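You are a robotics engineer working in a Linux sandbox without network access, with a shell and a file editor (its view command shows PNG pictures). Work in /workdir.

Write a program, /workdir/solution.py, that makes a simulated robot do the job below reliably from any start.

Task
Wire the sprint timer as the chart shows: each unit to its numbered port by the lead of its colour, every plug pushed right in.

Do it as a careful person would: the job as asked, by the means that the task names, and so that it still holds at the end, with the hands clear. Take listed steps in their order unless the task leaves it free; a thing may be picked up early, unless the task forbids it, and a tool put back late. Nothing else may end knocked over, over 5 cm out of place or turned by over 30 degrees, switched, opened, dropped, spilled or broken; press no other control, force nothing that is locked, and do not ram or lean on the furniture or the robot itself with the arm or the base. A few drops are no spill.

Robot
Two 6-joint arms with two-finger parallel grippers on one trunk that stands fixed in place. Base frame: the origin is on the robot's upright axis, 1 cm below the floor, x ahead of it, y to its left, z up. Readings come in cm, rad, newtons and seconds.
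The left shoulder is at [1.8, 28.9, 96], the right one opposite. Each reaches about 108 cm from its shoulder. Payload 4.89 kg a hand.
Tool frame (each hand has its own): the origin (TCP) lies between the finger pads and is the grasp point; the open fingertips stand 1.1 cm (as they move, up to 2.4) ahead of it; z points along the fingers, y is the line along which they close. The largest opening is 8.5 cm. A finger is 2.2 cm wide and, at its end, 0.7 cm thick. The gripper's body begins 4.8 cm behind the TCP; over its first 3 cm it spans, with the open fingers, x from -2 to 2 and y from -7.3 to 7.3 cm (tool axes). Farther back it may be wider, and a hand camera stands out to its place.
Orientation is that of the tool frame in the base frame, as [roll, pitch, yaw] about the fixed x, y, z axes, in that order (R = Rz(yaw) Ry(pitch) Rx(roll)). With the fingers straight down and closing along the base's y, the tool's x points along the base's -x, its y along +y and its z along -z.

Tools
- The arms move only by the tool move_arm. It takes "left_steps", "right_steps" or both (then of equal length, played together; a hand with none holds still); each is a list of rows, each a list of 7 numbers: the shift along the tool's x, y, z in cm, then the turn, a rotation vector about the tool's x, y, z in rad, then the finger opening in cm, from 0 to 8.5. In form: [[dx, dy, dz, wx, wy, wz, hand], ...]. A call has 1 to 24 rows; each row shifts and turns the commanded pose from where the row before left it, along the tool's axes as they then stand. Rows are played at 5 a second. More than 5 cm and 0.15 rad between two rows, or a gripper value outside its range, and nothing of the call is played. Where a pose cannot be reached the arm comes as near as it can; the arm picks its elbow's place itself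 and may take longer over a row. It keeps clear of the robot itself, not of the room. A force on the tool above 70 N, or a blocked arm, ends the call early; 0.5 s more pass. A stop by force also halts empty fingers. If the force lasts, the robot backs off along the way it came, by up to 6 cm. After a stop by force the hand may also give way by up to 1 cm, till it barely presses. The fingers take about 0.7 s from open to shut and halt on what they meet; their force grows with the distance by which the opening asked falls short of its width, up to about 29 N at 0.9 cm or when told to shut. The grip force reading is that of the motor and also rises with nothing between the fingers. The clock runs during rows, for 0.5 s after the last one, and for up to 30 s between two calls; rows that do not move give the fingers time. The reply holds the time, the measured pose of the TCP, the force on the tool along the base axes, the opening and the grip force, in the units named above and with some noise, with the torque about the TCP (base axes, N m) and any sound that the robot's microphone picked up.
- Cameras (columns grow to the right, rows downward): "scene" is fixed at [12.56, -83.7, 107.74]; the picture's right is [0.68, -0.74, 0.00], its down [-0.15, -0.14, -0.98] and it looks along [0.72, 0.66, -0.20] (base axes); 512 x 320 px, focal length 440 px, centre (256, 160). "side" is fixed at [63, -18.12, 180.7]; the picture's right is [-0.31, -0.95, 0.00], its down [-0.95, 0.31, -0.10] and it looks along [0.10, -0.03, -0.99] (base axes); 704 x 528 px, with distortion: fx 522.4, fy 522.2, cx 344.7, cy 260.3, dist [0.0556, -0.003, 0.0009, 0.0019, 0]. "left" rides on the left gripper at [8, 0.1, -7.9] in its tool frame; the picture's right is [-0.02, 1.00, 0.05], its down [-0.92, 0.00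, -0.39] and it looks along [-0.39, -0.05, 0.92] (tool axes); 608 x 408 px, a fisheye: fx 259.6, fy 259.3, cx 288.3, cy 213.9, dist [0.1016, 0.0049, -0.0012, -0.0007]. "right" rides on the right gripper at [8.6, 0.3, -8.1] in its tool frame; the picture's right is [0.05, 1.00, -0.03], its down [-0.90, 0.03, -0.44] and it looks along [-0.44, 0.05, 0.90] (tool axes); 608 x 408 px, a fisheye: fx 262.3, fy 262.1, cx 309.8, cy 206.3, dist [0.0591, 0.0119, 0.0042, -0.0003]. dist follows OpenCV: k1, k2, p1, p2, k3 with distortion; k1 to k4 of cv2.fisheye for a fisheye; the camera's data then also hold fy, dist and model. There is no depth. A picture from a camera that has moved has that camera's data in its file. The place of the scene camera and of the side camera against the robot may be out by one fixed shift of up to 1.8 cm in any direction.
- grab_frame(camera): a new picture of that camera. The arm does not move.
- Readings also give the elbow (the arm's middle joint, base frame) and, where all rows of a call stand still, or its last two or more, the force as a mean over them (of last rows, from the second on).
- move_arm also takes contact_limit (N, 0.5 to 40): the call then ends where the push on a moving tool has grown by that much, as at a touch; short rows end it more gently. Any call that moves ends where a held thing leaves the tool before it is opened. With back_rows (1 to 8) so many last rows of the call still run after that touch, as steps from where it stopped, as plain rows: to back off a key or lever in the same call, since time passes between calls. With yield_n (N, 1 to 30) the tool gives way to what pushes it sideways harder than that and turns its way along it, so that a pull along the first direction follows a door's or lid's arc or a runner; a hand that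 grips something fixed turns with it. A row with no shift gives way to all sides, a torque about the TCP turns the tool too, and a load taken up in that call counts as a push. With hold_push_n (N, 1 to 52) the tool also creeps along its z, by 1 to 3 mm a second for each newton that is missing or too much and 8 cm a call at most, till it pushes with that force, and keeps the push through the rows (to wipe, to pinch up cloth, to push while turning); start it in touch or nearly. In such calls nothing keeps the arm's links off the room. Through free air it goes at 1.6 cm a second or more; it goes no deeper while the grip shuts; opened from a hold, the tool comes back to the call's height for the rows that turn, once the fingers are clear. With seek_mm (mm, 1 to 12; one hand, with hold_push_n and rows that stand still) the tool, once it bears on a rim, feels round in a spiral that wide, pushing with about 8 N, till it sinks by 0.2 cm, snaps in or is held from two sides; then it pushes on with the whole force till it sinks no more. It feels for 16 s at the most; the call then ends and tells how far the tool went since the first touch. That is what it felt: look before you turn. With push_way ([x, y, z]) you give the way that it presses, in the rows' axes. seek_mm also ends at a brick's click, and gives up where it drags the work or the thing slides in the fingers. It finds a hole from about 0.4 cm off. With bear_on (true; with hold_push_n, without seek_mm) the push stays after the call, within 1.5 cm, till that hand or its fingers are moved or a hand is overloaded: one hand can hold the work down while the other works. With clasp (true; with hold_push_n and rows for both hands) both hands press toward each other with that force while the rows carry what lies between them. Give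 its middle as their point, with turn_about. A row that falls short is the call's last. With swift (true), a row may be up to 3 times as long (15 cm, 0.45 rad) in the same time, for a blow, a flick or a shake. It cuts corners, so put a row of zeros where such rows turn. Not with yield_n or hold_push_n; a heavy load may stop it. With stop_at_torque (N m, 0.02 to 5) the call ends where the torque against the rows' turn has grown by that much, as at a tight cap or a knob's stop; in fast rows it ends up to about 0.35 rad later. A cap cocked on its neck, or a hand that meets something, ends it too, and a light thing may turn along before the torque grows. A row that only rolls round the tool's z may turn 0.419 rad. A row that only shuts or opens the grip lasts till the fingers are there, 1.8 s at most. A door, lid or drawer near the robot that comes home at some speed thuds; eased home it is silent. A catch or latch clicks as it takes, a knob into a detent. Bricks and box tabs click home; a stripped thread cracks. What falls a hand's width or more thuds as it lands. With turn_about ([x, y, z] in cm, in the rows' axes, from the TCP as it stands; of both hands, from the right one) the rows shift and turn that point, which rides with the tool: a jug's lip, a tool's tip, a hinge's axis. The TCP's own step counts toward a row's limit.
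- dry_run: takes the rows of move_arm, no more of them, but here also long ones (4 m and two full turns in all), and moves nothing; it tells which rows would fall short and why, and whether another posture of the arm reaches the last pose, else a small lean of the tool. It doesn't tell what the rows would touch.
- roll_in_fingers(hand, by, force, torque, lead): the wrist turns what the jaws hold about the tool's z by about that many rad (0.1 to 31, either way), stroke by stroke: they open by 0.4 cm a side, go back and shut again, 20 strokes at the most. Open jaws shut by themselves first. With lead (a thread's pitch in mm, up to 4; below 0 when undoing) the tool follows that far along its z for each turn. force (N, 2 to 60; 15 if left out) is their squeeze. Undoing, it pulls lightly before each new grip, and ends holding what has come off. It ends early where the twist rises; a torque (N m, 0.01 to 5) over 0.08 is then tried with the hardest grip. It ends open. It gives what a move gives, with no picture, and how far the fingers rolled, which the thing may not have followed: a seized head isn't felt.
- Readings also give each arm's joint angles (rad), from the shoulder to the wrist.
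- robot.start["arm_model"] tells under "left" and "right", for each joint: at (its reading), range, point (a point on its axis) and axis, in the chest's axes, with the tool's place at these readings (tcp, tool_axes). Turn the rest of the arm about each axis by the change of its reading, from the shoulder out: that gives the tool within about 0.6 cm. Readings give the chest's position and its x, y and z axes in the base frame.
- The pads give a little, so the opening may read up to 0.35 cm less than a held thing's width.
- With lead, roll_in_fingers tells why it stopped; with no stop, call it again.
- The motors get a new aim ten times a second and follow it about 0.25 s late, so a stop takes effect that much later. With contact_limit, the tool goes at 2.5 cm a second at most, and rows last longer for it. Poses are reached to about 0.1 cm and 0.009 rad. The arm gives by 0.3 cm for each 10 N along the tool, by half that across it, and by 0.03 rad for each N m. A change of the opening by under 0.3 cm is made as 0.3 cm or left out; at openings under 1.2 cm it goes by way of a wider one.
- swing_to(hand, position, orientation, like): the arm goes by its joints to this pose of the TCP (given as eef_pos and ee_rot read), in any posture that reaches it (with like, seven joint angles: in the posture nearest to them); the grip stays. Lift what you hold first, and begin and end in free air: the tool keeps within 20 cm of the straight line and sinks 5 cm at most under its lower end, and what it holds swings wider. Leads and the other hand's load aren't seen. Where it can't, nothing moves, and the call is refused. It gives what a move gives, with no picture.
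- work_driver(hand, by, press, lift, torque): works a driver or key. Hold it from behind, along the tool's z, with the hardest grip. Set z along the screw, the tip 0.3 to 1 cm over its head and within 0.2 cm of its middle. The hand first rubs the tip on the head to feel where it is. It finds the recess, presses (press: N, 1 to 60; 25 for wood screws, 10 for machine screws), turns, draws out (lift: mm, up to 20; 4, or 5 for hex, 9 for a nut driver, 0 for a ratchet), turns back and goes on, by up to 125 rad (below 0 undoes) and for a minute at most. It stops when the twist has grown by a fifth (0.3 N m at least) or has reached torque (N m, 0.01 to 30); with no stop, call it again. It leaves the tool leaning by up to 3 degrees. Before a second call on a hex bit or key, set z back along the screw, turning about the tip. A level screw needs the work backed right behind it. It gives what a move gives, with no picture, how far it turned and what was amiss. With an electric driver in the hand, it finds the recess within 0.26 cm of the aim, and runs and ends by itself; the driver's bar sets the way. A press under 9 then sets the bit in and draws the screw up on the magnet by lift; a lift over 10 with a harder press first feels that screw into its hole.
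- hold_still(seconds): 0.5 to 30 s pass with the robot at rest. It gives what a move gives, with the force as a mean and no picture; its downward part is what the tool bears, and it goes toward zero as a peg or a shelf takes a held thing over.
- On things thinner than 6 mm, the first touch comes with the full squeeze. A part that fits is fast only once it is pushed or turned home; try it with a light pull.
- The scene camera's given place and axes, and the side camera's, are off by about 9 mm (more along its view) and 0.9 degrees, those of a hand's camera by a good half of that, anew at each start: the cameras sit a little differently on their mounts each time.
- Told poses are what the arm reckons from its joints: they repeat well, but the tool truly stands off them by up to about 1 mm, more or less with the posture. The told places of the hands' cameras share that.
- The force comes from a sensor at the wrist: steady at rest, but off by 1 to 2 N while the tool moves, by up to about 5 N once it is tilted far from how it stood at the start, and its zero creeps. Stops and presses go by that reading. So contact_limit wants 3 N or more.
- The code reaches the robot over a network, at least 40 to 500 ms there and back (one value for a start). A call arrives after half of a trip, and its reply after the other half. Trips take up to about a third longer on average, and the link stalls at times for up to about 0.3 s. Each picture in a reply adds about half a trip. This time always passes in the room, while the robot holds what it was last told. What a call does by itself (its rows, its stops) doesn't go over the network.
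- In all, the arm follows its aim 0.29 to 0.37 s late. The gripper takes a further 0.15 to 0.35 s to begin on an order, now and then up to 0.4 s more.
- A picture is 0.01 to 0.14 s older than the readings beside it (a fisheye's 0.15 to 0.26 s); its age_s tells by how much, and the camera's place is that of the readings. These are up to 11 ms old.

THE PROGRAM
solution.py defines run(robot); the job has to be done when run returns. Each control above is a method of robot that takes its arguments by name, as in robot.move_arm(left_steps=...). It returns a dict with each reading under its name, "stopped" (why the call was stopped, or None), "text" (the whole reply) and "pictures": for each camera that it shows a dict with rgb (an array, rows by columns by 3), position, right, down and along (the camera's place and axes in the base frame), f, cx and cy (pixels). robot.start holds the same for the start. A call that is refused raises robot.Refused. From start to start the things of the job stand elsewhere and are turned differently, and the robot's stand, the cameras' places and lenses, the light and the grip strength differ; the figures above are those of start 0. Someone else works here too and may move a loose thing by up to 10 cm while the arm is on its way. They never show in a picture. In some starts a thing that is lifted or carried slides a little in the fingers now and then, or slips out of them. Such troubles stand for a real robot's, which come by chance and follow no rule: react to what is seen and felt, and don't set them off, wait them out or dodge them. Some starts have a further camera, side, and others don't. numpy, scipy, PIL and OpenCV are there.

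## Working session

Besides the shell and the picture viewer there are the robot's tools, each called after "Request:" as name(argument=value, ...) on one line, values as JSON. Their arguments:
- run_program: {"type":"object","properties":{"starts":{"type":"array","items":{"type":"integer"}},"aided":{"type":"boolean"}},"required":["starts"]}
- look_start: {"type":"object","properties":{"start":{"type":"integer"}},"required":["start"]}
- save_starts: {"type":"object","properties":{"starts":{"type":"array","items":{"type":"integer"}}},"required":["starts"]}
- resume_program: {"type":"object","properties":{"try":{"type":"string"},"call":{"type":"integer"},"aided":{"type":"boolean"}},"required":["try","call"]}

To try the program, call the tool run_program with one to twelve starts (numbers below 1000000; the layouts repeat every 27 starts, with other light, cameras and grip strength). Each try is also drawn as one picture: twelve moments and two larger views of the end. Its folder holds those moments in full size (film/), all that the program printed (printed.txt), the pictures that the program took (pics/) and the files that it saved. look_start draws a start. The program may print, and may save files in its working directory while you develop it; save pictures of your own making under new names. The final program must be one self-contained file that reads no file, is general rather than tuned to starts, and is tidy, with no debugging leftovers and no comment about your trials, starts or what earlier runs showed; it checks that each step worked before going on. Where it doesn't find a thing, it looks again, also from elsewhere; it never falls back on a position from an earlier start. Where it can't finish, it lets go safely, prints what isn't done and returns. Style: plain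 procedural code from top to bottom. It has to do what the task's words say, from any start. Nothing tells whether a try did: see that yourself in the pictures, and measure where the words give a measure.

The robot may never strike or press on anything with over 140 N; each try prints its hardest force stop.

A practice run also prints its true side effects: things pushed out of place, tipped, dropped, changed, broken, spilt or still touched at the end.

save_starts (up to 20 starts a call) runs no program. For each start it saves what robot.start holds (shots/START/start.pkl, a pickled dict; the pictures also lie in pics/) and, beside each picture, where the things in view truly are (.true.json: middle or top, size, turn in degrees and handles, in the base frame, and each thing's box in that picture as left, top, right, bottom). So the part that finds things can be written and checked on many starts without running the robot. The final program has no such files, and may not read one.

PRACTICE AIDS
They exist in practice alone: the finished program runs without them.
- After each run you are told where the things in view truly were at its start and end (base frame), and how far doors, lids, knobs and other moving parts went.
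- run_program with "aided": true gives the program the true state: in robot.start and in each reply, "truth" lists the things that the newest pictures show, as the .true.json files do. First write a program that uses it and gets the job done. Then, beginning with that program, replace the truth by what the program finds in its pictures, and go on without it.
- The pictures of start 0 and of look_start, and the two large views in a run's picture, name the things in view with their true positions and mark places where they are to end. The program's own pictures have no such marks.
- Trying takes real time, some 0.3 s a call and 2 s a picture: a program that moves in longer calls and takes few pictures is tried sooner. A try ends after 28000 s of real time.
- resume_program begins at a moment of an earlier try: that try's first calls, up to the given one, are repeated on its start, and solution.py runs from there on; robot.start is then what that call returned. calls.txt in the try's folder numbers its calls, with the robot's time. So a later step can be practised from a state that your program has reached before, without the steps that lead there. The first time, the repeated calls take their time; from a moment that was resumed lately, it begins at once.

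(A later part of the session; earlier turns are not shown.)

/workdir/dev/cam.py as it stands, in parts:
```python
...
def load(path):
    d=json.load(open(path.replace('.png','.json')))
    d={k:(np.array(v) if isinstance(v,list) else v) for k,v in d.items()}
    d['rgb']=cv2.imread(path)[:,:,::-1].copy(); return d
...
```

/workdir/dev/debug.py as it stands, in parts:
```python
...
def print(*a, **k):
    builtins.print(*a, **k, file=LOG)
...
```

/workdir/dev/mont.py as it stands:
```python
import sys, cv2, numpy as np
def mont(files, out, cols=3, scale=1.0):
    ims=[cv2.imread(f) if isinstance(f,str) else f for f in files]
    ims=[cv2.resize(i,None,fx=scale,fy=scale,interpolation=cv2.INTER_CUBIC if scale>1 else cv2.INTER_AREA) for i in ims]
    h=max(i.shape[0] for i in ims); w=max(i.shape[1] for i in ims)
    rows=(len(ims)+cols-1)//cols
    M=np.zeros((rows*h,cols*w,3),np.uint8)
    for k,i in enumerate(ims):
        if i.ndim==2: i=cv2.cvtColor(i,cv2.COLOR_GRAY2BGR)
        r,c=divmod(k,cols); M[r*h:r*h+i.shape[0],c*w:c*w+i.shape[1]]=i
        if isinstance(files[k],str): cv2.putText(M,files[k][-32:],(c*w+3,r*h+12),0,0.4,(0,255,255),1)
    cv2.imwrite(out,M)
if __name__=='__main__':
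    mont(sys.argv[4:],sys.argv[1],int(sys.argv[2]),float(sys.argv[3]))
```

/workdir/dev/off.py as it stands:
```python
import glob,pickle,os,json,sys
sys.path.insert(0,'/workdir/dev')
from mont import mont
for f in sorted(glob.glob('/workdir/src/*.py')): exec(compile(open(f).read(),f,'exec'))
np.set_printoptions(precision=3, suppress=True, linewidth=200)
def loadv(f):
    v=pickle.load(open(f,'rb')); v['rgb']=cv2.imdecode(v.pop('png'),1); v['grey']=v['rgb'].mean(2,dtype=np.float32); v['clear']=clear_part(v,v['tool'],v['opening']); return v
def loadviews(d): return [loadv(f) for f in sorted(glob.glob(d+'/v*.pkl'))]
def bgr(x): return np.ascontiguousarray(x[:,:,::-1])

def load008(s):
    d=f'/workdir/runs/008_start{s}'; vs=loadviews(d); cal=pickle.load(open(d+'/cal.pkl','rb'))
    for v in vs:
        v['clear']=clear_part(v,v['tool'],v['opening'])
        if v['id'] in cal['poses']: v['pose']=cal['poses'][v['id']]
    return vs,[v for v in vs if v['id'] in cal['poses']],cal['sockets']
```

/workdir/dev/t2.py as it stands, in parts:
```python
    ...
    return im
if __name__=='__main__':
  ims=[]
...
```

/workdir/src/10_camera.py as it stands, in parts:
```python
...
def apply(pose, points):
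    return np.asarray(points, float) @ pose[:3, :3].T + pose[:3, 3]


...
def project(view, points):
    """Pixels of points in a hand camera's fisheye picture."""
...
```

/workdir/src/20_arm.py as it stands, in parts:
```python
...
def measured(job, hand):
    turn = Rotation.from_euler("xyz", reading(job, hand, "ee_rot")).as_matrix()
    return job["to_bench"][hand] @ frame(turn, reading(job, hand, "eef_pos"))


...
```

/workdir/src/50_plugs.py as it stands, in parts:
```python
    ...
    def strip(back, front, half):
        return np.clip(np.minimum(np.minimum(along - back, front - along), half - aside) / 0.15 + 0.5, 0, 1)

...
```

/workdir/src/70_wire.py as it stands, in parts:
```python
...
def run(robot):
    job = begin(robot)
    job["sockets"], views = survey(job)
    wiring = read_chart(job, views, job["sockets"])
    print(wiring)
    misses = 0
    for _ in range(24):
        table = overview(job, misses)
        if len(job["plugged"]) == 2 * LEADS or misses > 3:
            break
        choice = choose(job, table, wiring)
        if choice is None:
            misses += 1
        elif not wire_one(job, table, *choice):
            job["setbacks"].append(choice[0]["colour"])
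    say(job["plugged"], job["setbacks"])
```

View /tmp/b.png

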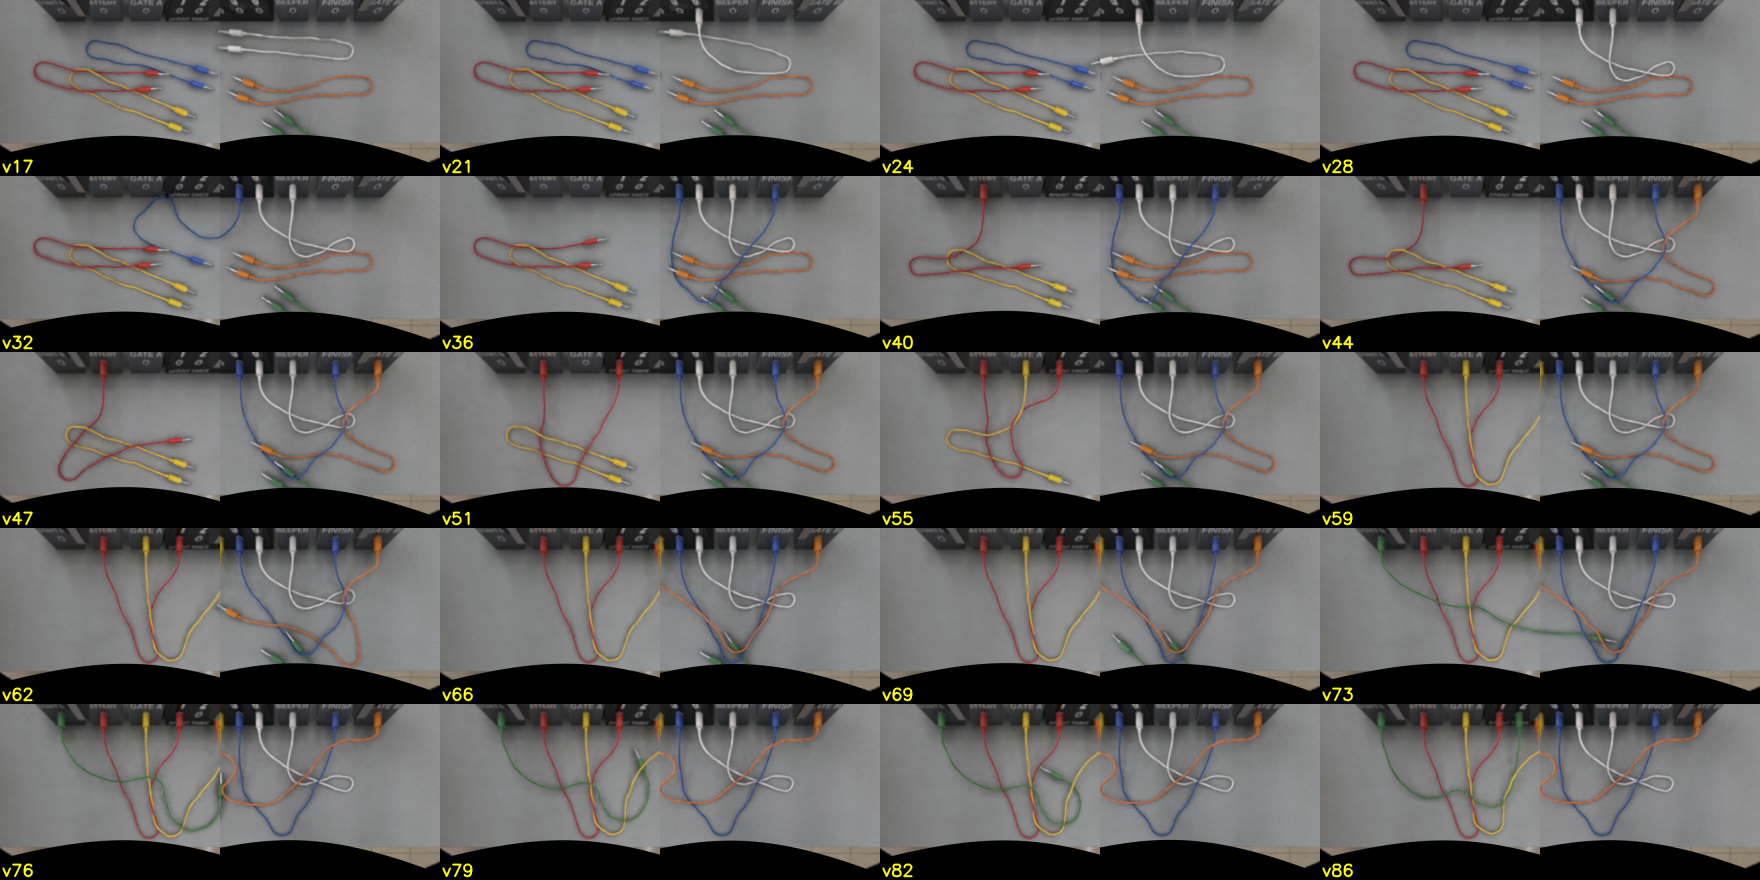

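View /tmp/c.png

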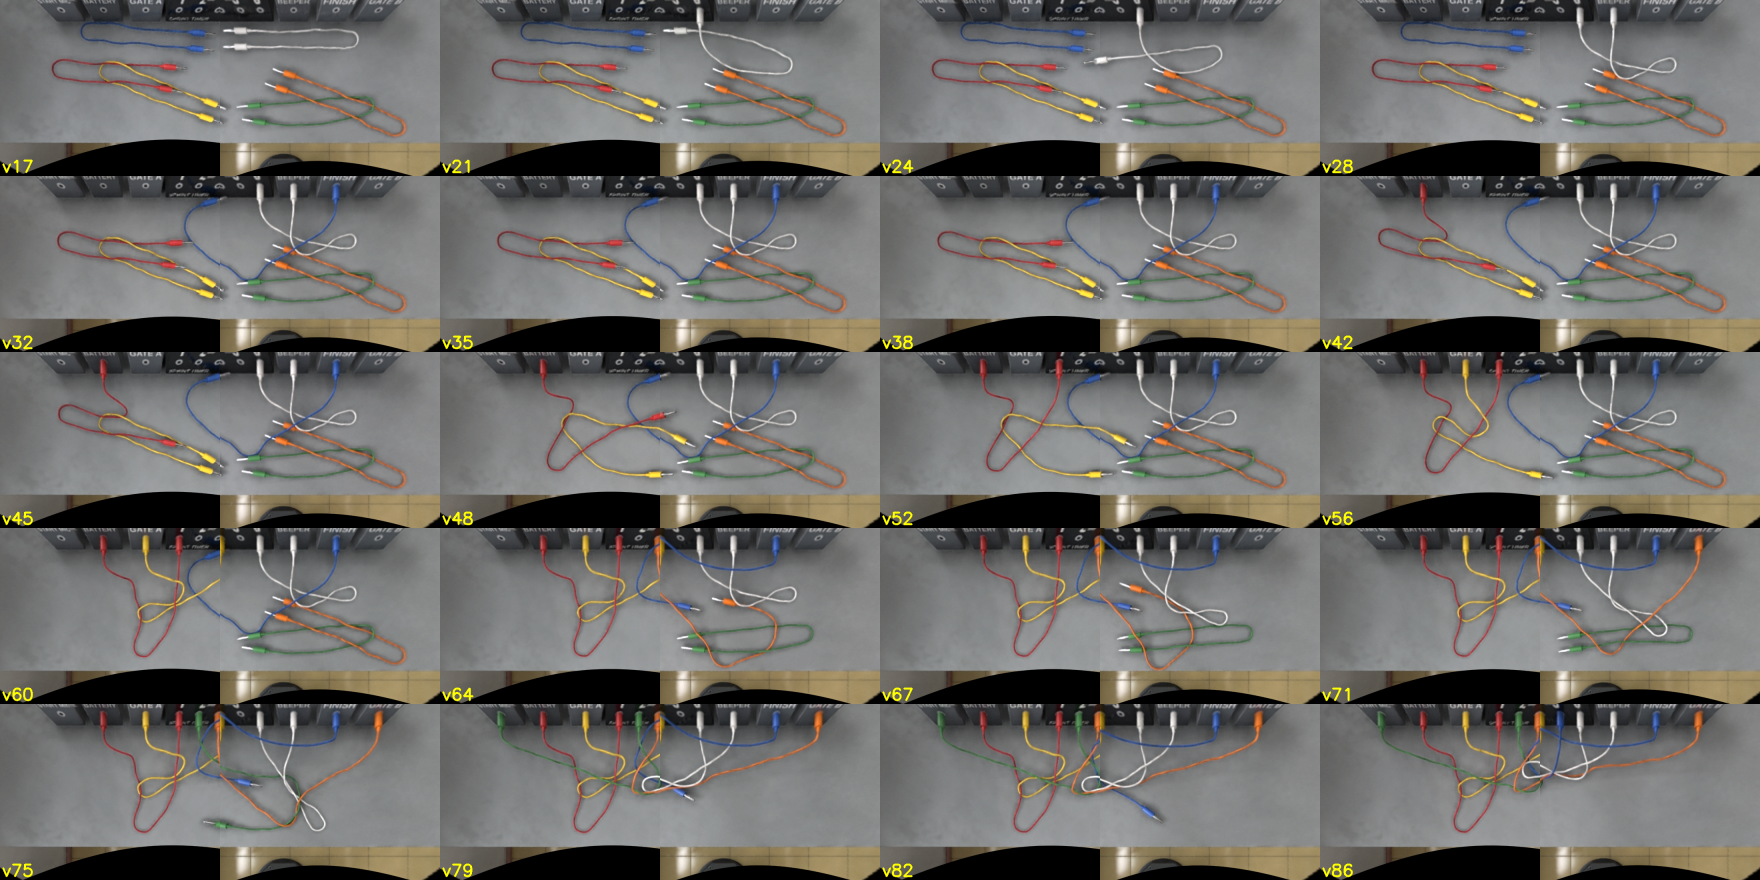

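View /tmp/a.png

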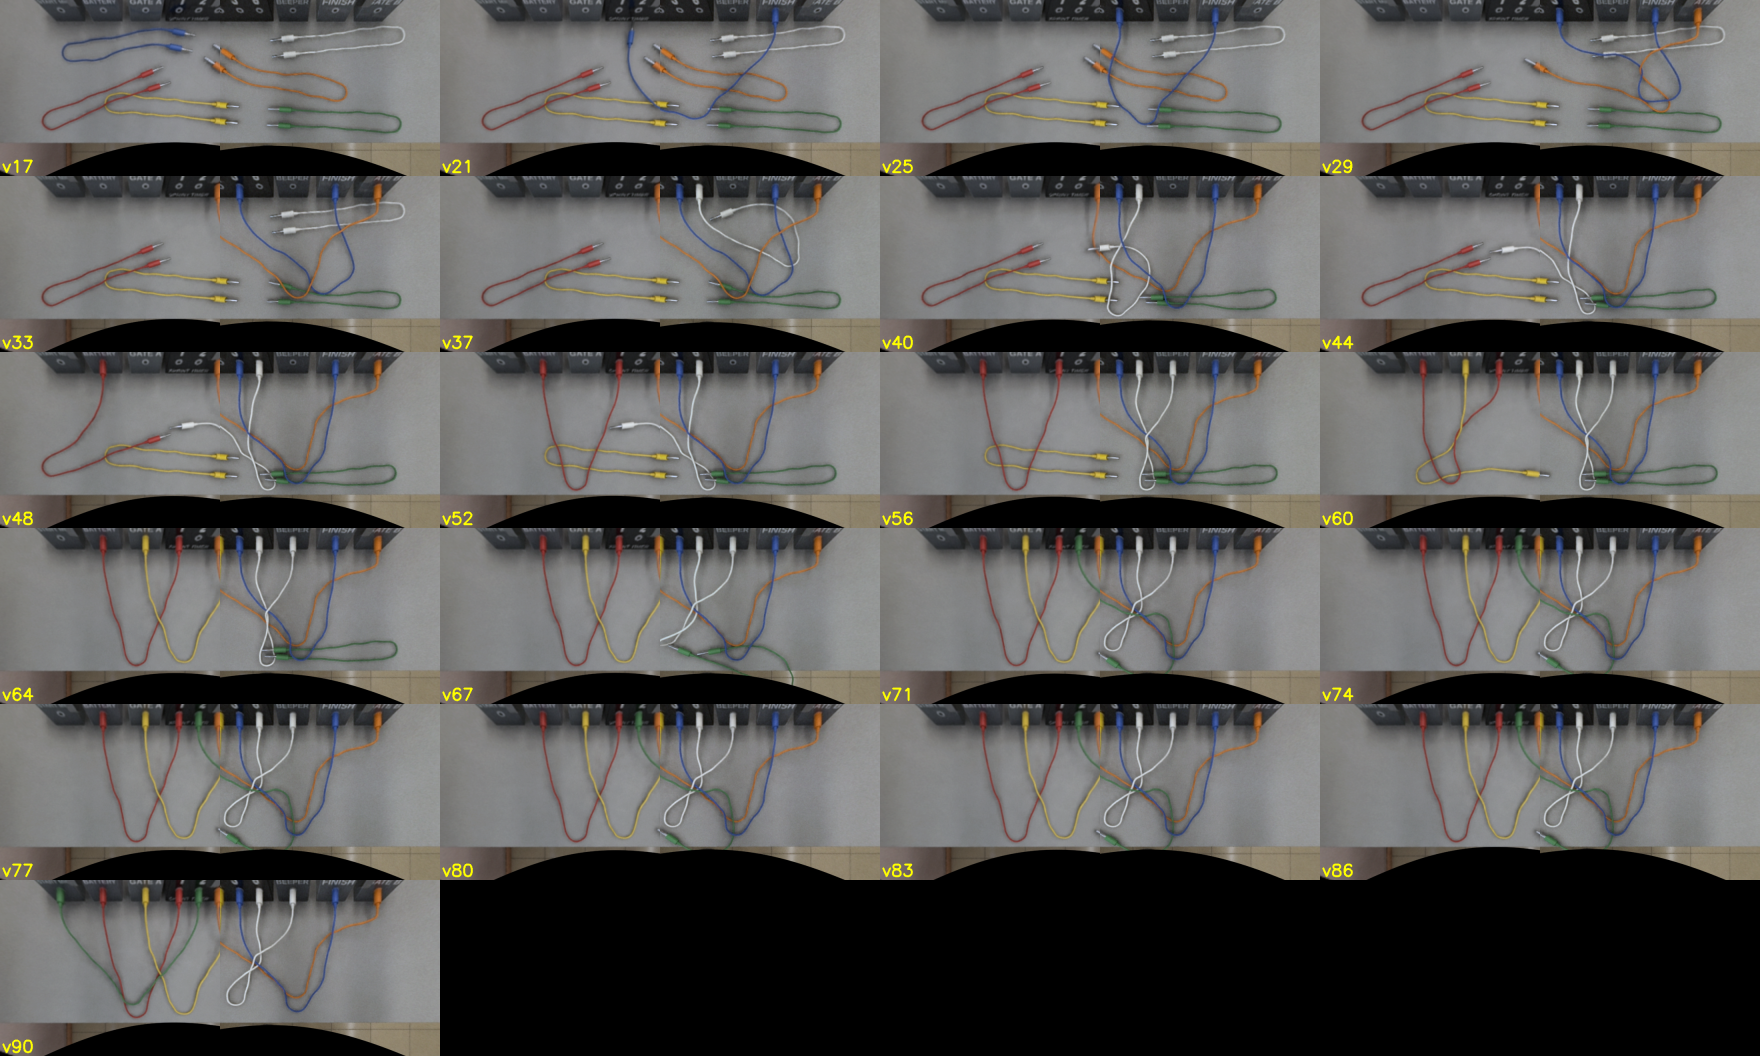

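```bash
cd /workdir/dev && cat > lg.py <<'E'
import re,sys
for run in sys.argv[1:]:
    print('==',run); out=''; last=''
    for l in open(f'/workdir/runs/{run}/log.txt'):
        if l.startswith('   look'): last=l.split()[1]
        if l.startswith('PLAN'):
            print(out)
            l=re.sub(r"np\.float\d+\(|array\(|[\)']","",l)
            pl=re.findall(r"place: \[\s*(\S+?)\s*,\s*(\S+?)\s*,.*?heading: (\S+), score: (\S+), colour: (\w+)",l)
            p=pl[min(1,len(pl)-1)]
            m=re.search(r"\] (\d+) (.*)$",l.strip()); rest=re.sub(r"(\d\.\d)\d+",r"\1",m.group(2)); rest=re.sub(r"\w+: |[{},]","",rest); rest=re.sub(r"\s+"," ",rest)
            out=f"v{last} {p[4]} ({float(p[0]):.0f},{float(p[1]):.0f},{float(p[2])*57.3:.0f}) s{float(p[3]):.2f} >{m.group(1)} {rest} |"; held=False
        elif l.startswith('   mv') and out:
            w=float(re.search(r" w=(\S+)",l).group(1)); g=float(re.search(r" g=(\S+)",l).group(1))
            if g>10 and not held: out+=f" w{w}"; held=True
            if ' NO ' in l: out+=" NO"+re.sub(r"[{}' ]|step|contact_limit|:","",(re.search(r"\{.*?\}",l) or [''])[0])+("(reach)" if 'out of reach' in l else '')+("(left)" if 'leav' in l or 'left the' in l else '')
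            if 'snap' in l: out+=" SNAP"+re.search(r"F=\[(\S+?),",l).group(1)
            elif 'heard' in l: out+=" "+re.search(r"heard: (\w+)",l).group(1)
    print(out)
E
python lg.py 009_start2 009_start16 009_start23
```

```text
== 009_start2

v19 blue (-5,17,-57) s0.98 >4 left 3.0 True 1.1 -0.7 [-57. 20. 8.] | w1.4 SNAP-19.2
v23 blue (-8,13,-18) s0.90 >1 right 2.2 True 0.6 0.1 [-18. 12. 0.] | w1.4 SNAP-22.5
v27 white (-5,-3,87) s1.05 >2 right 3.0 True 3.8 0.1 [ 79. 12. -15.] | w1.4 NO0.25 NO0.25
v31 white (-9,-4,81) s1.04 >3 right 3.0 True 0.2 -0.7 [81. 12. 0.] | w1.4 SNAP-20.3
v35 green (-23,-12,90) s1.02 >7 right 3.0 True 0.0 -0.3 [90. 12. 0.] | w1.4 thud SNAP-19.4
v39 green (-2,7,0) s0.97 >11 left 3.0 True 0.0 -0.3 [-0. 12. 0.] | w1.44 NO8.0 NO8.0
v42 green (-2,7,0) s0.97 >11 left 3.0 True 0.0 -0.3 [-0. 12. 0.] | w1.44 NO8.0 NO8.0
v45 red (-19,4,-72) s0.99 >8 left 2.2 False 12.4 -1.1 [-72. -0. 0.] | w1.4
v48 green (-2,7,0) s0.97 >11 left 3.0 True 0.0 -0.3 [-0. 12. 0.] | w1.44 NO8.0 NO8.0
v51 yellow (-22,19,120) s1.00 >5 left 3.0 True 0.0 -0.3 [120. 12. 0.] | w1.4 SNAP-16.4
v55 yellow (-17,1,-150) s0.93 >9 left 2.2 False 31.2 -0.3 [-150. -0. 0.] | w1.4 NO8.0
v58 orange (-18,-5,84) s1.04 >6 right 3.0 True 0.2 -0.3 [84. 12. 0.] | w1.4 SNAP-16.6
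v62 red (-14,-0,-102) s0.82 >10 left 2.2 False 24.8 -1.1 [-102. -0. 0.] | NO0.4,6 w1.36
v65 orange (-2,-0,3) s0.81 >0 None None |
v68 orange (-2,-0,3) s0.84 >0 None None |
v71 orange (-2,-0,3) s0.81 >0 None None |
v74 yellow (-17,2,-132) s0.80 >9 left 1.5 False 17.9 4.3 [-132. -0. 0.] | w0.64
v77 yellow (-24,-14,-96) s1.05 >9 right 3.0 True 0.0 -0.3 [-96. 12. 0.] | w1.4 NO0.25 NO0.25 SNAP-18.7
v81 red (-24,-6,-99) s1.01 >8 right 3.0 True 0.0 -0.3 [-99. 12. 0.] | w1.36 NO0.12,6 NO0.12,6 SNAP-13.0
v85 red (-17,-7,-108) s0.93 >10 left 2.3 False 12.2 2.9 [-108. -0. 0.] | w0.64
v88 red (-18,-16,-102) s0.97 >10 left 3.0 True 0.0 -0.3 [-102. 12. 0.] | w1.4 NO0.12,6 NO0.12,6 NO0.12,6 NO0.12,6 NO0.12,6 NO0.12,6 NO0.12,6 NO8.0
v92 red (-7,20,6) s0.90 >10 left 3.0 True 0.2 -0.7 [ 6. 12. 0.] | w1.4 SNAP-23.8
v96 orange (-3,-5,39) s1.04 >0 right 1.5 False 43.8 -3.0 [ 39. 28. -15.] | NO0.4,6
v99 orange (-3,-5,39) s1.04 >0 right 1.5 False 46.6 -3.0 [ 39. 28. -15.] | w0.28
== 009_start16

v19 white (-7,-5,90) s0.95 >3 left 3.0 True 0.4 -0.3 [90. 12. -8.] | w1.4 SNAP-17.8
v23 white (-3,-5,90) s0.89 >2 left 3.0 False 16.2 -0.3 [ 90. -0. -30.] | NO0.4,6 w1.33
v26 white (-10,-0,99) s0.91 >2 left 3.0 True 0.0 -0.3 [99. 12. 0.] | w1.4 SNAP-16.4
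v30 blue (-7,6,-96) s1.01 >1 left 3.0 True 0.4 -0.3 [-96. 12. 8.] | w1.35 SNAP-14.0
v34 blue (-2,3,-72) s0.99 >4 left 2.2 False 18.1 -0.7 [-72. 20. 30.] | NO0.4,6 w0.0
v37 blue (-2,2,-72) s0.98 >4 left 2.2 False 18.1 -0.7 [-72. 20. 30.] | NO0.4,6 w0.0
v40 red (-12,11,-90) s1.03 >10 left 3.0 True 0.0 -0.3 [-90. 12. 0.] | w1.4 SNAP-13.2
v44 blue (-1,2,-72) s0.99 >4 left 2.2 False 18.1 -0.7 [-72. 20. 30.] | NO0.4,6 w0.0
v47 red (-18,13,-102) s1.03 >8 left 2.3 False 12.2 2.9 [-102. -0. 0.] | w0.6
v50 red (-11,0,-75) s1.03 >8 left 3.0 True 0.0 -0.3 [-75. 12. 0.] | w1.4 SNAP-17.2
v54 yellow (-17,-5,-117) s1.04 >9 left 3.0 True 0.2 0.1 [-117. 12. 0.] | w1.4 SNAP-22.6
v58 yellow (-26,1,-102) s1.02 >5 left 3.0 True 0.0 -0.3 [-102. 12. 0.] | w1.4 SNAP-19.5
v62 orange (-17,-15,72) s1.03 >6 left 2.2 True 0.8 -1.1 [72. 12. 0.] | w1.4 SNAP-14.8
v66 orange (-13,-17,78) s0.82 >0 left 2.3 False 12.2 2.9 [78. -0. 0.] | w0.65
v69 orange (-10,-9,72) s0.97 >0 right 3.0 True 0.0 -0.3 [72. 12. 0.] | w1.4 SNAP-13.1
v73 green (-22,-8,99) s0.96 >7 left 2.2 True 0.6 0.1 [99. 12. 0.] | w1.4 SNAP-11.8
v77 green (-25,-0,81) s1.00 >11 left 3.0 True 0.0 -0.3 [81. 12. 0.] | w1.4 SNAP-18.3
v81 blue (-17,-5,-120) s0.76 >4 left 2.3 False 12.2 2.9 [-120. -0. 0.] | w0.65
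v84 blue (-22,-12,-129) s0.93 >4 left 3.0 True 0.0 -0.3 [-129. 12. 0.] | w1.4 SNAP-14.9
== 009_start23

v19 blue (-7,11,-102) s0.99 >1 right 3.0 True 1.5 -0.3 [-102. 12. 15.] | w1.4 SNAP-13.0
v23 blue (-4,7,-9) s1.01 >4 left 3.0 True 0.0 -0.3 [-9. 12. 0.] | w1.4 SNAP-15.6
v27 orange (-8,-2,54) s1.01 >0 right 3.0 True 0.0 -0.3 [54. 12. 0.] | w1.4 SNAP-11.4
v31 orange (-12,0,60) s1.06 >6 left 3.0 True 0.0 -0.3 [60. 12. 0.] | w1.4 SNAP-11.9
v35 white (-9,-17,96) s1.00 >3 right 3.0 True 0.0 -0.3 [96. 12. 0.] | w1.36 SNAP-12.4
v39 white (-4,-17,111) s1.01 >2 right 2.2 False 12.2 0.1 [111. 0. -15.] | w1.32 NO8.0
v42 white (-13,-1,99) s0.96 >2 right 3.0 True 0.4 -1.1 [99. 12. 0.] | w1.4 NO0.12,6 NO0.12,6 NO0.12,6 NO0.12,6 NO0.12,6 NO0.12,6 NO0.12,6
v46 red (-13,18,-69) s1.04 >10 left 3.0 True 0.0 -0.3 [-69. 12. 0.] | w1.4 SNAP-17.5
v50 red (-17,16,-72) s1.03 >8 left 2.2 True 0.3 -0.3 [-72. 12. 0.] | w1.4 SNAP-10.9
v54 white (-13,8,99) s1.00 >2 left 3.0 True 0.0 -0.3 [99. 12. 0.] | w1.36 SNAP-12.5
v58 yellow (-21,-0,-96) s1.05 >9 left 3.0 True 0.0 -0.3 [-96. 12. 0.] | w1.36 SNAP-19.9
v62 yellow (-25,2,-96) s1.05 >5 left 3.0 True 0.0 -0.3 [-96. 12. 0.] | w1.36 NO0.25 SNAP-18.4
v66 green (-27,-16,87) s0.91 >11 left 1.5 False 35.4 3.6 [87. -0. 0.] | w0.65
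v69 green (-26,-14,99) s1.00 >7 left 3.0 True 0.0 -0.3 [99. 12. 0.] | w1.36 NO0.25 NO0.25 NO0.25 NO0.25 SNAP-17.5
v73 green (-29,-3,57) s1.03 >11 left 3.0 True 0.0 -0.3 [57. 12. 0.] |
v76 green (-29,-3,57) s1.03 >11 left 3.0 True 0.0 -0.3 [57. 12. 0.] |
v79 green (-29,-3,57) s1.04 >11 left 2.2 True 0.3 -0.3 [57. 12. 0.] |
v82 green (-29,-3,57) s1.03 >11 left 2.2 True 0.3 -0.3 [57. 12. 0.] |
v85 green (-29,-3,57) s1.03 >11 left 2.2 True 0.3 -0.3 [57. 12. 0.] | NO0.4,6
v88 green (-29,-3,57) s1.03 >11 left 2.2 True 0.3 -0.3 [57. 12. 0.] | w1.4 SNAP-16.3
```

```bash
cd /workdir/runs && s(){ awk "/look $2 /,/look $3 /" $1/log.txt | grep -v PLAN | sed 's/contact_limit/cl/; s/ M=\[[^]]*\]//; s/stopped in row/stop/' | cut -c1-${4:-200}; }; s 009_start2 28 29 | head -16; echo; s 009_start23 73 74 330| head -5; s 009_start23 85 86 330| head -4; echo; s 009_start23 70 71 | head -12;  grep -h snap 009_start2/log.txt | head -1 | cut -c1-400
```

```text
   look 28 right plug_in
   mv r ok {'step': 0.5} [-5.4, -18.97, 6.4] t=264.1 p=[72.77, -22.14, 80.23] a=[0.2, 10.0, -0.0] F=[-0.8, -0.9, 0.6] w=1.4 g=26.9  
   mv r ok {'step': 0.12, 'cl': 6} [-3.9, -18.97, 6.4] t=267.6 p=[74.19, -22.19, 80.22] a=[-0.0, 10.0, -0.1] F=[-1.7, -3.1, 0.1] w=1.4 g=26.4  
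   mv r ok {'step': 0.25} [-2.0, -18.97, 6.4] t=270.1 p=[75.63, -22.21, 80.15] a=[0.2, 9.2, -0.1] F=[-16.1, -3.4, 2.7] w=1.4 g=27.0  
   mv r ok {'step': 0.25} [-1.4, -18.97, 6.4] t=271.6 p=[75.95, -22.22, 80.1] a=[0.1, 8.4, -0.2] F=[-26.3, -5.3, 3.2] w=1.4 g=26.4  
   mv r ok {'step': 0.25} [-1.1, -18.97, 6.4] t=272.9 p=[76.18, -22.23, 80.08] a=[0.1, 8.3, -0.2] F=[-27.1, -5.4, 3.5] w=1.4 g=26.9  
   mv r ok {'step': 0.25} [-0.8, -18.97, 6.4] t=274.2 p=[76.73, -22.24, 80.06] a=[-0.0, 8.7, -0.2] F=[-19.2, -4.6, 0.1] w=1.4 g=26.7  
   mv r ok {'step': 0.25} [-0.5, -18.97, 6.4] t=275.5 p=[76.86, -22.25, 80.08] a=[-0.1, 8.7, -0.2] F=[-26.7, -5.4, 3.0] w=1.4 g=26.7  
   mv r ok {'step': 0.25} [-0.2, -18.97, 6.4] t=276.8 p=[76.88, -22.25, 80.09] a=[-0.0, 8.2, -0.2] F=[-35.7, -4.8, 4.7] w=1.4 g=27.1  
   mv r NO {'step': 0.25} [0.1, -18.97, 6.4] t=278.1 p=[76.9, -22.25, 80.1] a=[-0.0, 7.8, -0.2] F=[-44.3, -4.2, 6.8] w=1.4 g=26.7  
   mv r NO {'step': 0.25} [0.4, -18.97, 6.4] t=279.4 p=[76.91, -22.25, 80.11] a=[-0.1, 7.2, -0.2] F=[-54.4, -6.7, 9.4] w=1.4 g=26.1  
   mv r ok  [-1.26, -18.93, 6.32] t=280.4 p=[76.81, -22.25, 80.02] a=[-0.0, 9.4, -0.1] F=[-1.6, -4.1, 0.3] w=1.4 g=26.8  
   mv r ok  [-1.26, -18.93, 6.32] t=281.9 p=[76.82, -22.04, 80.13] a=[0.0, 9.8, -0.0] F=[-3.7, 1.0, 0.9] w=2.96 g=0.1  
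   mv r ok {'step': 1.5} [-1.78, -18.93, 15.5] t=284.4 p=[76.35, -22.11, 89.32] a=[-0.0, 9.9, -0.1] F=[-0.3, 0.0, 0.8] w=3.0 g=0.0  
   mv r ok  [-1.78, -18.93, 15.5] t=285.5 p=[76.36, -22.11, 89.33] a=[-0.0, 9.9, -0.1] F=[-0.2, -0.3, 0.8] w=3.0 g=0.1  
   mv r ok  [-14.0, -19.0, 25.0] t=288.4 p=[64.21, -22.13, 98.83] a=[0.0, -0.0, 0.2] F=[0.5, 0.4, 0.0] w=8.53 g=0.0  

   look 73 left close_look
   mv l ok  [-29.33, -4.26, 5.73] t=903.9 p=[50.05, -2.08, 79.2] a=[57.0, 12.1, 0.2] F=[0.3, -0.7, -1.0] w=3.04 g=0.0  
   mv l ok {'step': 0.4, 'cl': 6} [-28.99, -3.74, 2.8] t=906.3 p=[50.33, -1.5, 76.33] a=[57.0, 12.1, 0.2] F=[0.2, -0.7, -0.8] w=3.04 g=0.0  
   mv l ok  [-28.99, -3.74, 2.8] t=907.2 p=[50.32, -1.5, 76.33] a=[57.0, 12.1, 0.2] F=[0.5, -0.7, -1.1] w=3.04 g=0.1  
   mv l ok {'step': 1.5} [-29.33, -4.26, 15.5] t=909.8 p=[50.07, -2.06, 89.09] a=[56.9, 12.0, 0.1] F=[0.4, -0.7, -1.4] w=3.04 g=0.1  
   look 85 left close_look
   mv l ok  [-29.75, -3.89, 5.73] t=1015.6 p=[49.5, -1.84, 79.42] a=[57.1, 12.0, 0.3] F=[0.3, -0.9, -0.8] w=2.21 g=0.0  
   mv l NO {'step': 0.4, 'cl': 6} [-29.41, -3.36, 2.8] t=1018.1 p=[49.8, -1.31, 76.87] a=[57.1, 11.9, -0.1] F=[1.0, -0.4, 1.5] w=2.21 g=0.8 stop 8 (left hand): the force on the tool changed by as much as was asked; the commanded pose now lies on the row's line, as far along as th 
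   mv l ok  [-30.14, -3.47, 3.58] t=1019.1 p=[49.78, -1.32, 76.87] a=[57.0, 11.9, -0.1] F=[0.8, -0.3, 1.2] w=2.21 g=0.2  

   look 70 left plug_in
   mv l ok {'step': 0.5} [-5.8, 6.81, 6.13] t=867.1 p=[71.52, 12.84, 79.62] a=[0.4, 12.3, 0.2] F=[-0.9, -0.9, -0.8] w=1.4 g=42.6  
   mv l ok {'step': 0.12, 'cl': 6} [-4.3, 6.81, 6.13] t=870.5 p=[72.9, 13.08, 79.66] a=[0.2, 12.3, 0.2] F=[-0.6, -0.9, -1.1] w=1.4 g=43.2  
   mv l ok {'step': 0.25} [-2.4, 6.81, 6.13] t=872.9 p=[74.54, 13.29, 79.57] a=[-0.0, 12.1, 0.3] F=[-8.8, -4.6, -2.2] w=1.36 g=42.4  
   mv l NO {'step': 0.25} [-1.8, 6.81, 6.13] t=874.2 p=[74.75, 13.33, 79.53] a=[-0.0, 11.7, 0.4] F=[-20.4, -5.3, 0.0] w=1.4 g=42.5  
   mv l NO {'step': 0.25} [-1.5, 6.81, 6.13] t=875.4 p=[75.12, 13.39, 79.52] a=[-0.1, 11.6, 0.3] F=[-16.9, -5.4, -0.1] w=1.4 g=43.5  
   mv l NO {'step': 0.25} [-1.2, 6.81, 6.13] t=876.5 p=[75.4, 13.45, 79.53] a=[-0.1, 11.5, 0.3] F=[-19.0, -5.3, -2.9] w=1.4 g=42.7  
   mv l NO {'step': 0.25} [-0.9, 6.81, 6.13] t=877.7 p=[75.71, 13.51, 79.53] a=[-0.1, 11.5, 0.3] F=[-17.5, -6.1, -2.6] w=1.4 g=43.0  ['heard: snap']
   mv l ok  [-2.0, 6.78, 6.24] t=878.7 p=[75.67, 13.52, 79.53] a=[0.0, 12.9, 0.1] F=[14.6, -4.4, -9.4] w=1.36 g=42.7  
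   mv l ok  [-2.0, 6.78, 6.24] t=880.4 p=[75.68, 13.52, 79.54] a=[0.0, 13.0, 0.1] F=[-0.1, -1.2, -0.7] w=3.04 g=0.0  
   mv l ok {'step': 1.5} [-2.65, 6.78, 15.5] t=882.8 p=[74.54, 13.35, 89.05] a=[-0.0, 12.5, 0.4] F=[-0.5, -0.6, -1.2] w=3.04 g=0.1  
   mv l ok  [-2.65, 6.78, 15.5] t=883.7 p=[74.55, 13.35, 89.06] a=[-0.0, 12.5, 0.4] F=[-0.5, -0.5, -1.1] w=3.04 g=0.0  
   mv l ok {'step': 0.25} [-2.2, -7.09, 6.17] t=142.9 p=[75.49, -10.44, 79.93] a=[-0.3, 18.9, -0.0] F=[-19.2, 2.6, 1.8] M=[-0.01, 0.42, -0.02] w=1.4 g=26.7  ['heard: snap']
```

```bash
cd /workdir/dev && cat > ih.py <<'E'
from off import *
def inhand(runs):
    out=[]
    for d in runs:
        for f in sorted(glob.glob(d+'/v*.pkl')):
            if pickle.load(open(f,'rb'))['by'] in('plug_in','see_held'):
                v=loadv(f); v['run']=os.path.basename(d); out.append(v)
    return out
def true_held(v):
    col,held,idx=v['job']['held']; exp=v['tool']@held
    best=None
    for t in v['truth'] or []:
        if t['name']==col+' plug':
            p=apply(v['to_bench'],t['centre']); d=p-apply(exp,[1,0,0])
            if np.linalg.norm(d)<2.5: best=(d,t['tilt'])
    return best
if __name__=='__main__':
    vs=inhand(sorted(glob.glob('../runs/009*'))); ims=[]
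    for v in vs:
        col,held,idx=v['job']['held']; exp=v['tool']@held; th=true_held(v)
        im=bgr(v['rgb']); c=project(v,apply(exp,[0.3,0,0])).astype(int)
        im=cv2.resize(im[c[1]-75:c[1]+75,c[0]-40:c[0]+40],None,fx=2,fy=2,interpolation=cv2.INTER_CUBIC)
        for s in (-1.5,1.5):
            a=np.linspace(0,6.283,16); P=project(v,apply(exp,np.c_[a*0+s,0.73*np.cos(a),0.73*np.sin(a)]))
            for p in P: im[int((p[1]-c[1]+75)*2+1),int((p[0]-c[0]+40)*2+1)]=(255,0,255)
        p=project(v,apply(exp,[4.5,0,0])); cv2.circle(im,(int((p[0]-c[0]+40)*2+1),int((p[1]-c[1]+75)*2+1)),2,(255,0,255),-1)
        im=im[::-1,::-1].copy(); cv2.putText(im,f"{v['run'][9:]}:{v['id']}",(2,12),0,0.45,(0,255,255))
        if th: cv2.putText(im,f"{th[0][0]:.1f} {th[0][1]:.1f} {th[0][2]:.1f} {th[1]}",(2,292),0,0.45,(0,255,255))
        ims.append(im)
    mont(ims,'/tmp/a.png',12,1)
E
python ih.py
```

```text
(no output)
```

View /tmp/a.png

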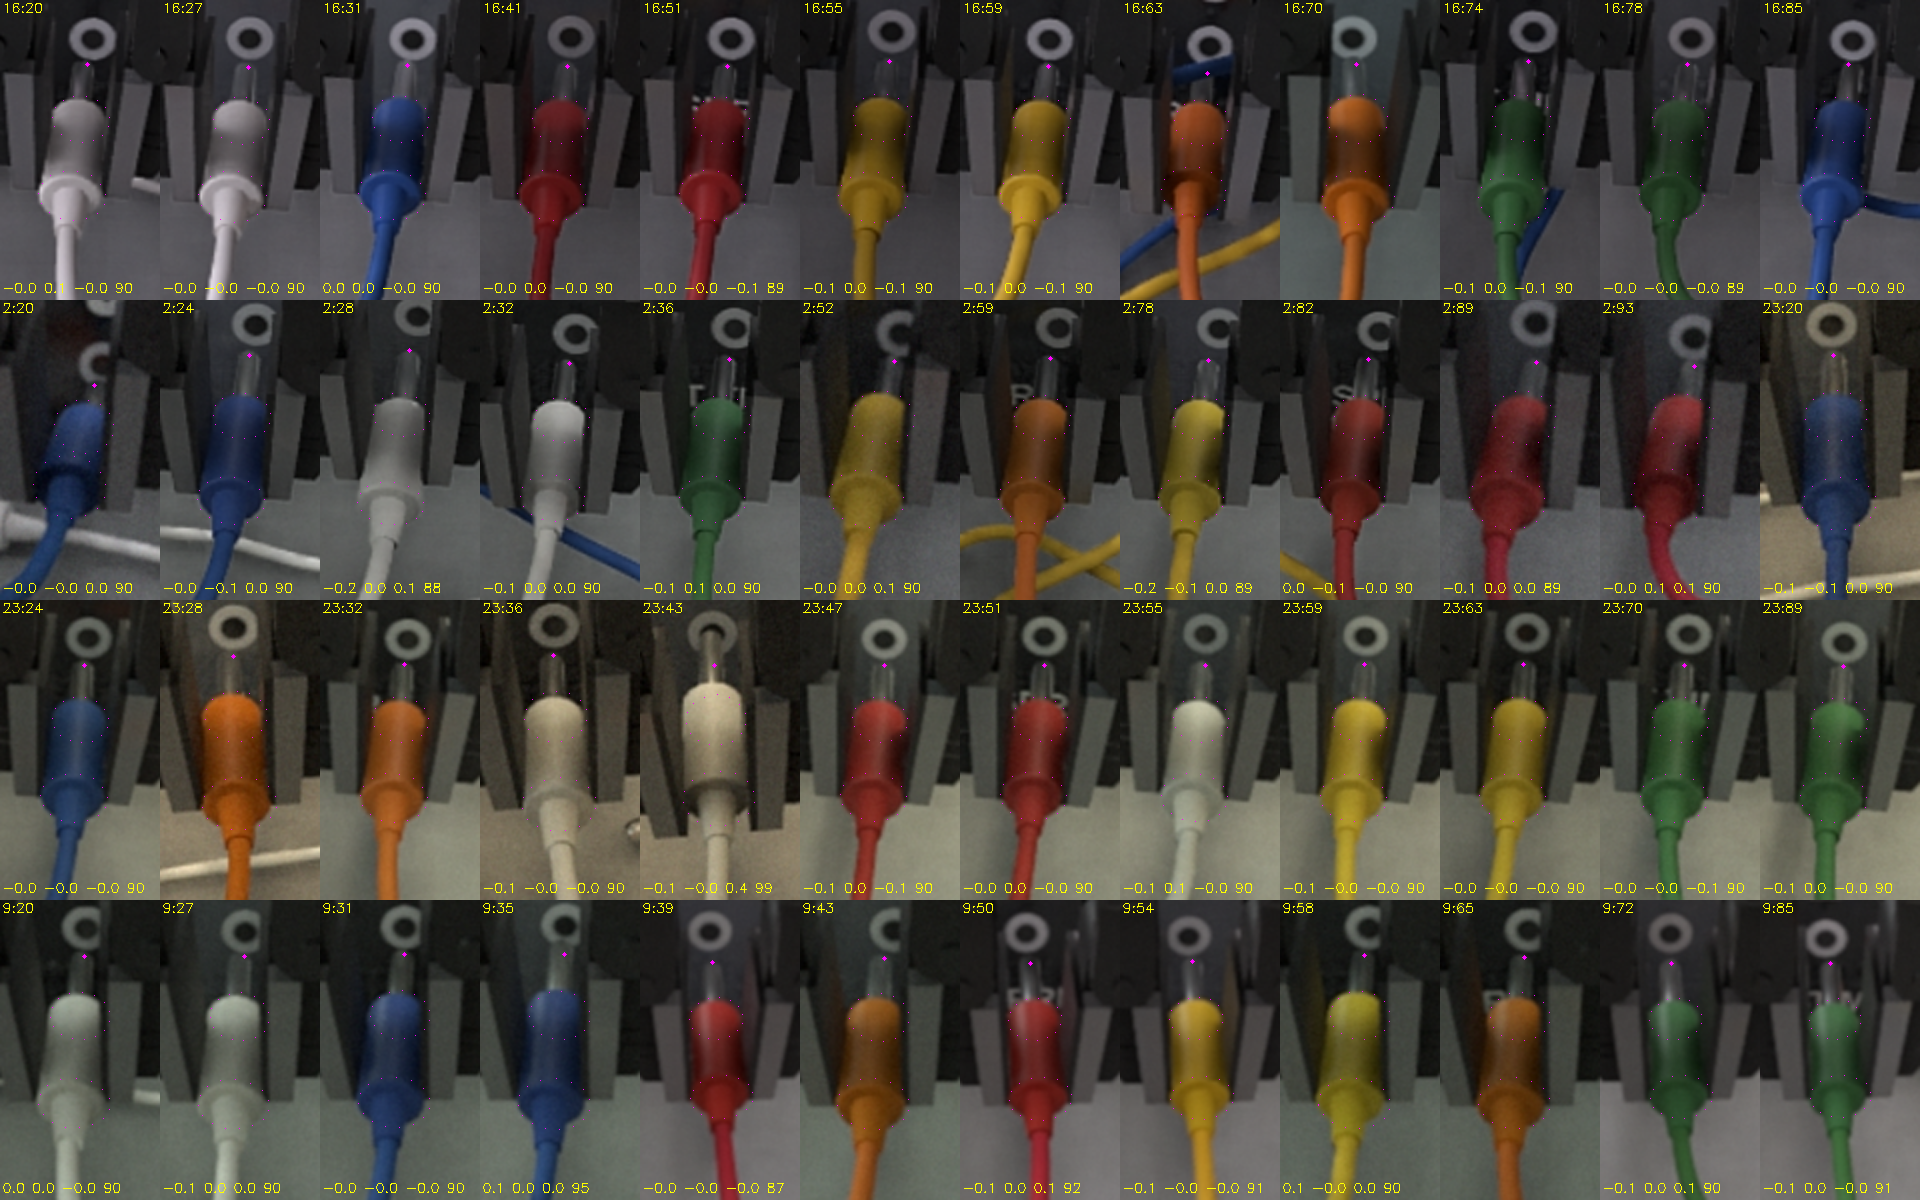

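```bash
cd /workdir/dev && cat > t4.py <<'E'
from off import *
import re
for run in ('009_start23','009_start2','009_start16'):
    v=loadv(f'../runs/{run}/v030.pkl'); tb=v['job']['to_bench']; on=False; prev={'l':np.zeros(3),'r':np.zeros(3)}; buf={'l':[],'r':[]}; n=0
    for l in open(f'../runs/{run}/log.txt'):
        if 'read_chart' in l: on=True
        if l.startswith('   look'): last=l.strip()
        if on and l.startswith('   mv'):
            h=l.split()[1]; g=np.array(eval(re.search(r"(\[[^]]*\]) t=",l).group(1))); p=apply(tb['left' if h=='l' else 'right'],eval(re.search(r"p=(\[[^]]*\])",l).group(1)))
            F=np.array(eval(re.search(r"F=(\[[^]]*\])",l).group(1)))
            buf[h].append(f"      {l.split()[2]} {g} miss {np.round(p-g,2)} F {F} {l[l.index(' w='):].strip()[:170]}")
            if g[2]>15 and ' ok ' in l:
                if np.linalg.norm(p-g-prev[h])>0.3:
                    print(run,last,h,np.round(prev[h],2),np.round(p-g,2)); n+=1
                    if n<2: print('\n'.join(buf[h][-6:]))
                prev[h]=p-g; buf[h]=[]
E
python t4.py; cd ../runs; s(){ awk "/look $2 /,/look $3 /" $1/log.txt | grep -v PLAN | sed 's/contact_limit/cl/; s/ M=\[[^]]*\]//; s/stopped in row/stop/' | cut -c1-${4:-200}; }; s 009_start2 89 90 150| head -6
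```

```text
009_start23 look 39 right close_look r [-0.18 -0.04  0.23] [ 0.08 -0.07 -0.01]
      ok [ -4.84 -16.62   2.73] miss [-0.2  -0.05  0.25] F [-0.8  1.   0.7] w=2.23 g=0.1
      ok [ -4.84 -16.62   2.73] miss [-0.2  -0.05  0.29] F [-0.4  0.8  1.9] w=1.32 g=43.0
      NO [-16.07   0.11   3.34] miss [ 0.73 -1.51  1.11] F [0.3 0.2 0.7] w=1.32 g=42.6 stopped in row 6 (right hand): the force on the tool changed by as much as was asked; the commanded pose now lies on the row's line, as far along as t
      ok [-15.34  -1.4    3.34] miss [ 0.05 -0.06 -0.08] F [ 0.7 -0.4  0.5] w=1.32 g=43.0
      ok [-15.34  -1.4    3.34] miss [ 0.06 -0.08 -0.07] F [0.  0.5 0.4] w=2.95 g=0.1
      ok [-15.41  -1.41  15.5 ] miss [ 0.08 -0.07 -0.01] F [-0.3  1.2  0.4] w=2.95 g=0.0
009_start23 look 85 left close_look l [-0.79 -0.06  0.36] [-0.08  0.04 -0.09]
009_start2 look 78 right plug_in r [-0.36  0.12  0.13] [-0.62  0.25  0.33]
      ok [-1.44 18.02  6.21] miss [-1.18  0.08  0.04] F [-17.1  -8.5  -0.9] w=1.4 g=27.4
      ok [-1.14 18.02  6.21] miss [-1.16  0.09  0.03] F [-16.1  -8.7  -1.6] w=1.4 g=26.7
      NO [-0.84 18.02  6.21] miss [-1.21  0.06  0.04] F [-18.7  -8.9  -1.3] w=1.4 g=27.0  ['heard: snap']
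      ok [-1.95 18.08  6.25] miss [-0.14 -0.04  0.01] F [12.1 -3.3 -4.4] w=1.4 g=26.4
      ok [-1.95 18.08  6.25] miss [-0.14 -0.05  0.01] F [ 0.1 -0.1  1. ] w=2.96 g=0.0
      ok [-2.56 18.08 15.5 ] miss [-0.62  0.25  0.33] F [-0.2 -0.3  0.7] w=2.96 g=0.0
009_start2 look 82 right plug_in r [-0.41  0.05  0.23] [0.01 0.01 0.02]
009_start2 look 95 right overview l [-0.01  0.1   0.09] [ 0.45  0.19 -0.03]
009_start2 look 96 right close_look l [ 0.46  0.21 -0.05] [-0.    0.12  0.08]
009_start2 look 98 right overview l [-0.    0.12  0.08] [ 0.44  0.2  -0.02]
009_start2 look 98 right overview r [0.21 0.01 0.04] [ 0.06  0.06 -0.25]
009_start16 look 31 left plug_in l [0.05 0.1  0.08] [-0.27  0.08 -0.07]
      ok [-14.  19.  25.] miss [-0.27  0.08 -0.07] F [-0.4 -0.2  0.2] w=8.53 g=0.1
   look 89 left plug_in
   mv l ok {'step': 0.5} [-5.76, 27.51, 5.97] t=1130.8 p=[72.81, 24.07, 79.43] a=[-0.2, 11.6, 0.0] F=[0.8, -1.3, 0.6] w=1.4 g=26.2  
   mv l NO {'step': 0.12, 'cl': 6} [-4.26, 27.51, 5.97] t=1134.1 p=[73.87, 24.05, 79.53] a=[-0.1, 11.6, -0.0] F=[-0.3, -1.0, 0.7] w=1.4 g=26.4 stop 13
   mv l ok {'step': 0.5} [-5.58, 27.34, 5.75] t=1135.4 p=[73.18, 24.12, 79.52] a=[-0.2, 11.7, -0.0] F=[1.2, -1.3, 0.5] w=1.4 g=27.0  
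   mv l ok {'step': 0.5} [-5.76, 27.51, 5.67] t=1136.5 p=[72.98, 24.23, 79.41] a=[-0.1, 12.2, -0.1] F=[1.1, -1.4, 0.7] w=1.4 g=26.4  
   mv l NO {'step': 0.12, 'cl': 6} [-4.26, 27.51, 5.67] t=1139.5 p=[73.85, 24.18, 79.43] a=[-0.1, 12.1, -0.1] F=[-0.3, -1.2, 0.7] w=1.4 g=26.7 stop 11
```

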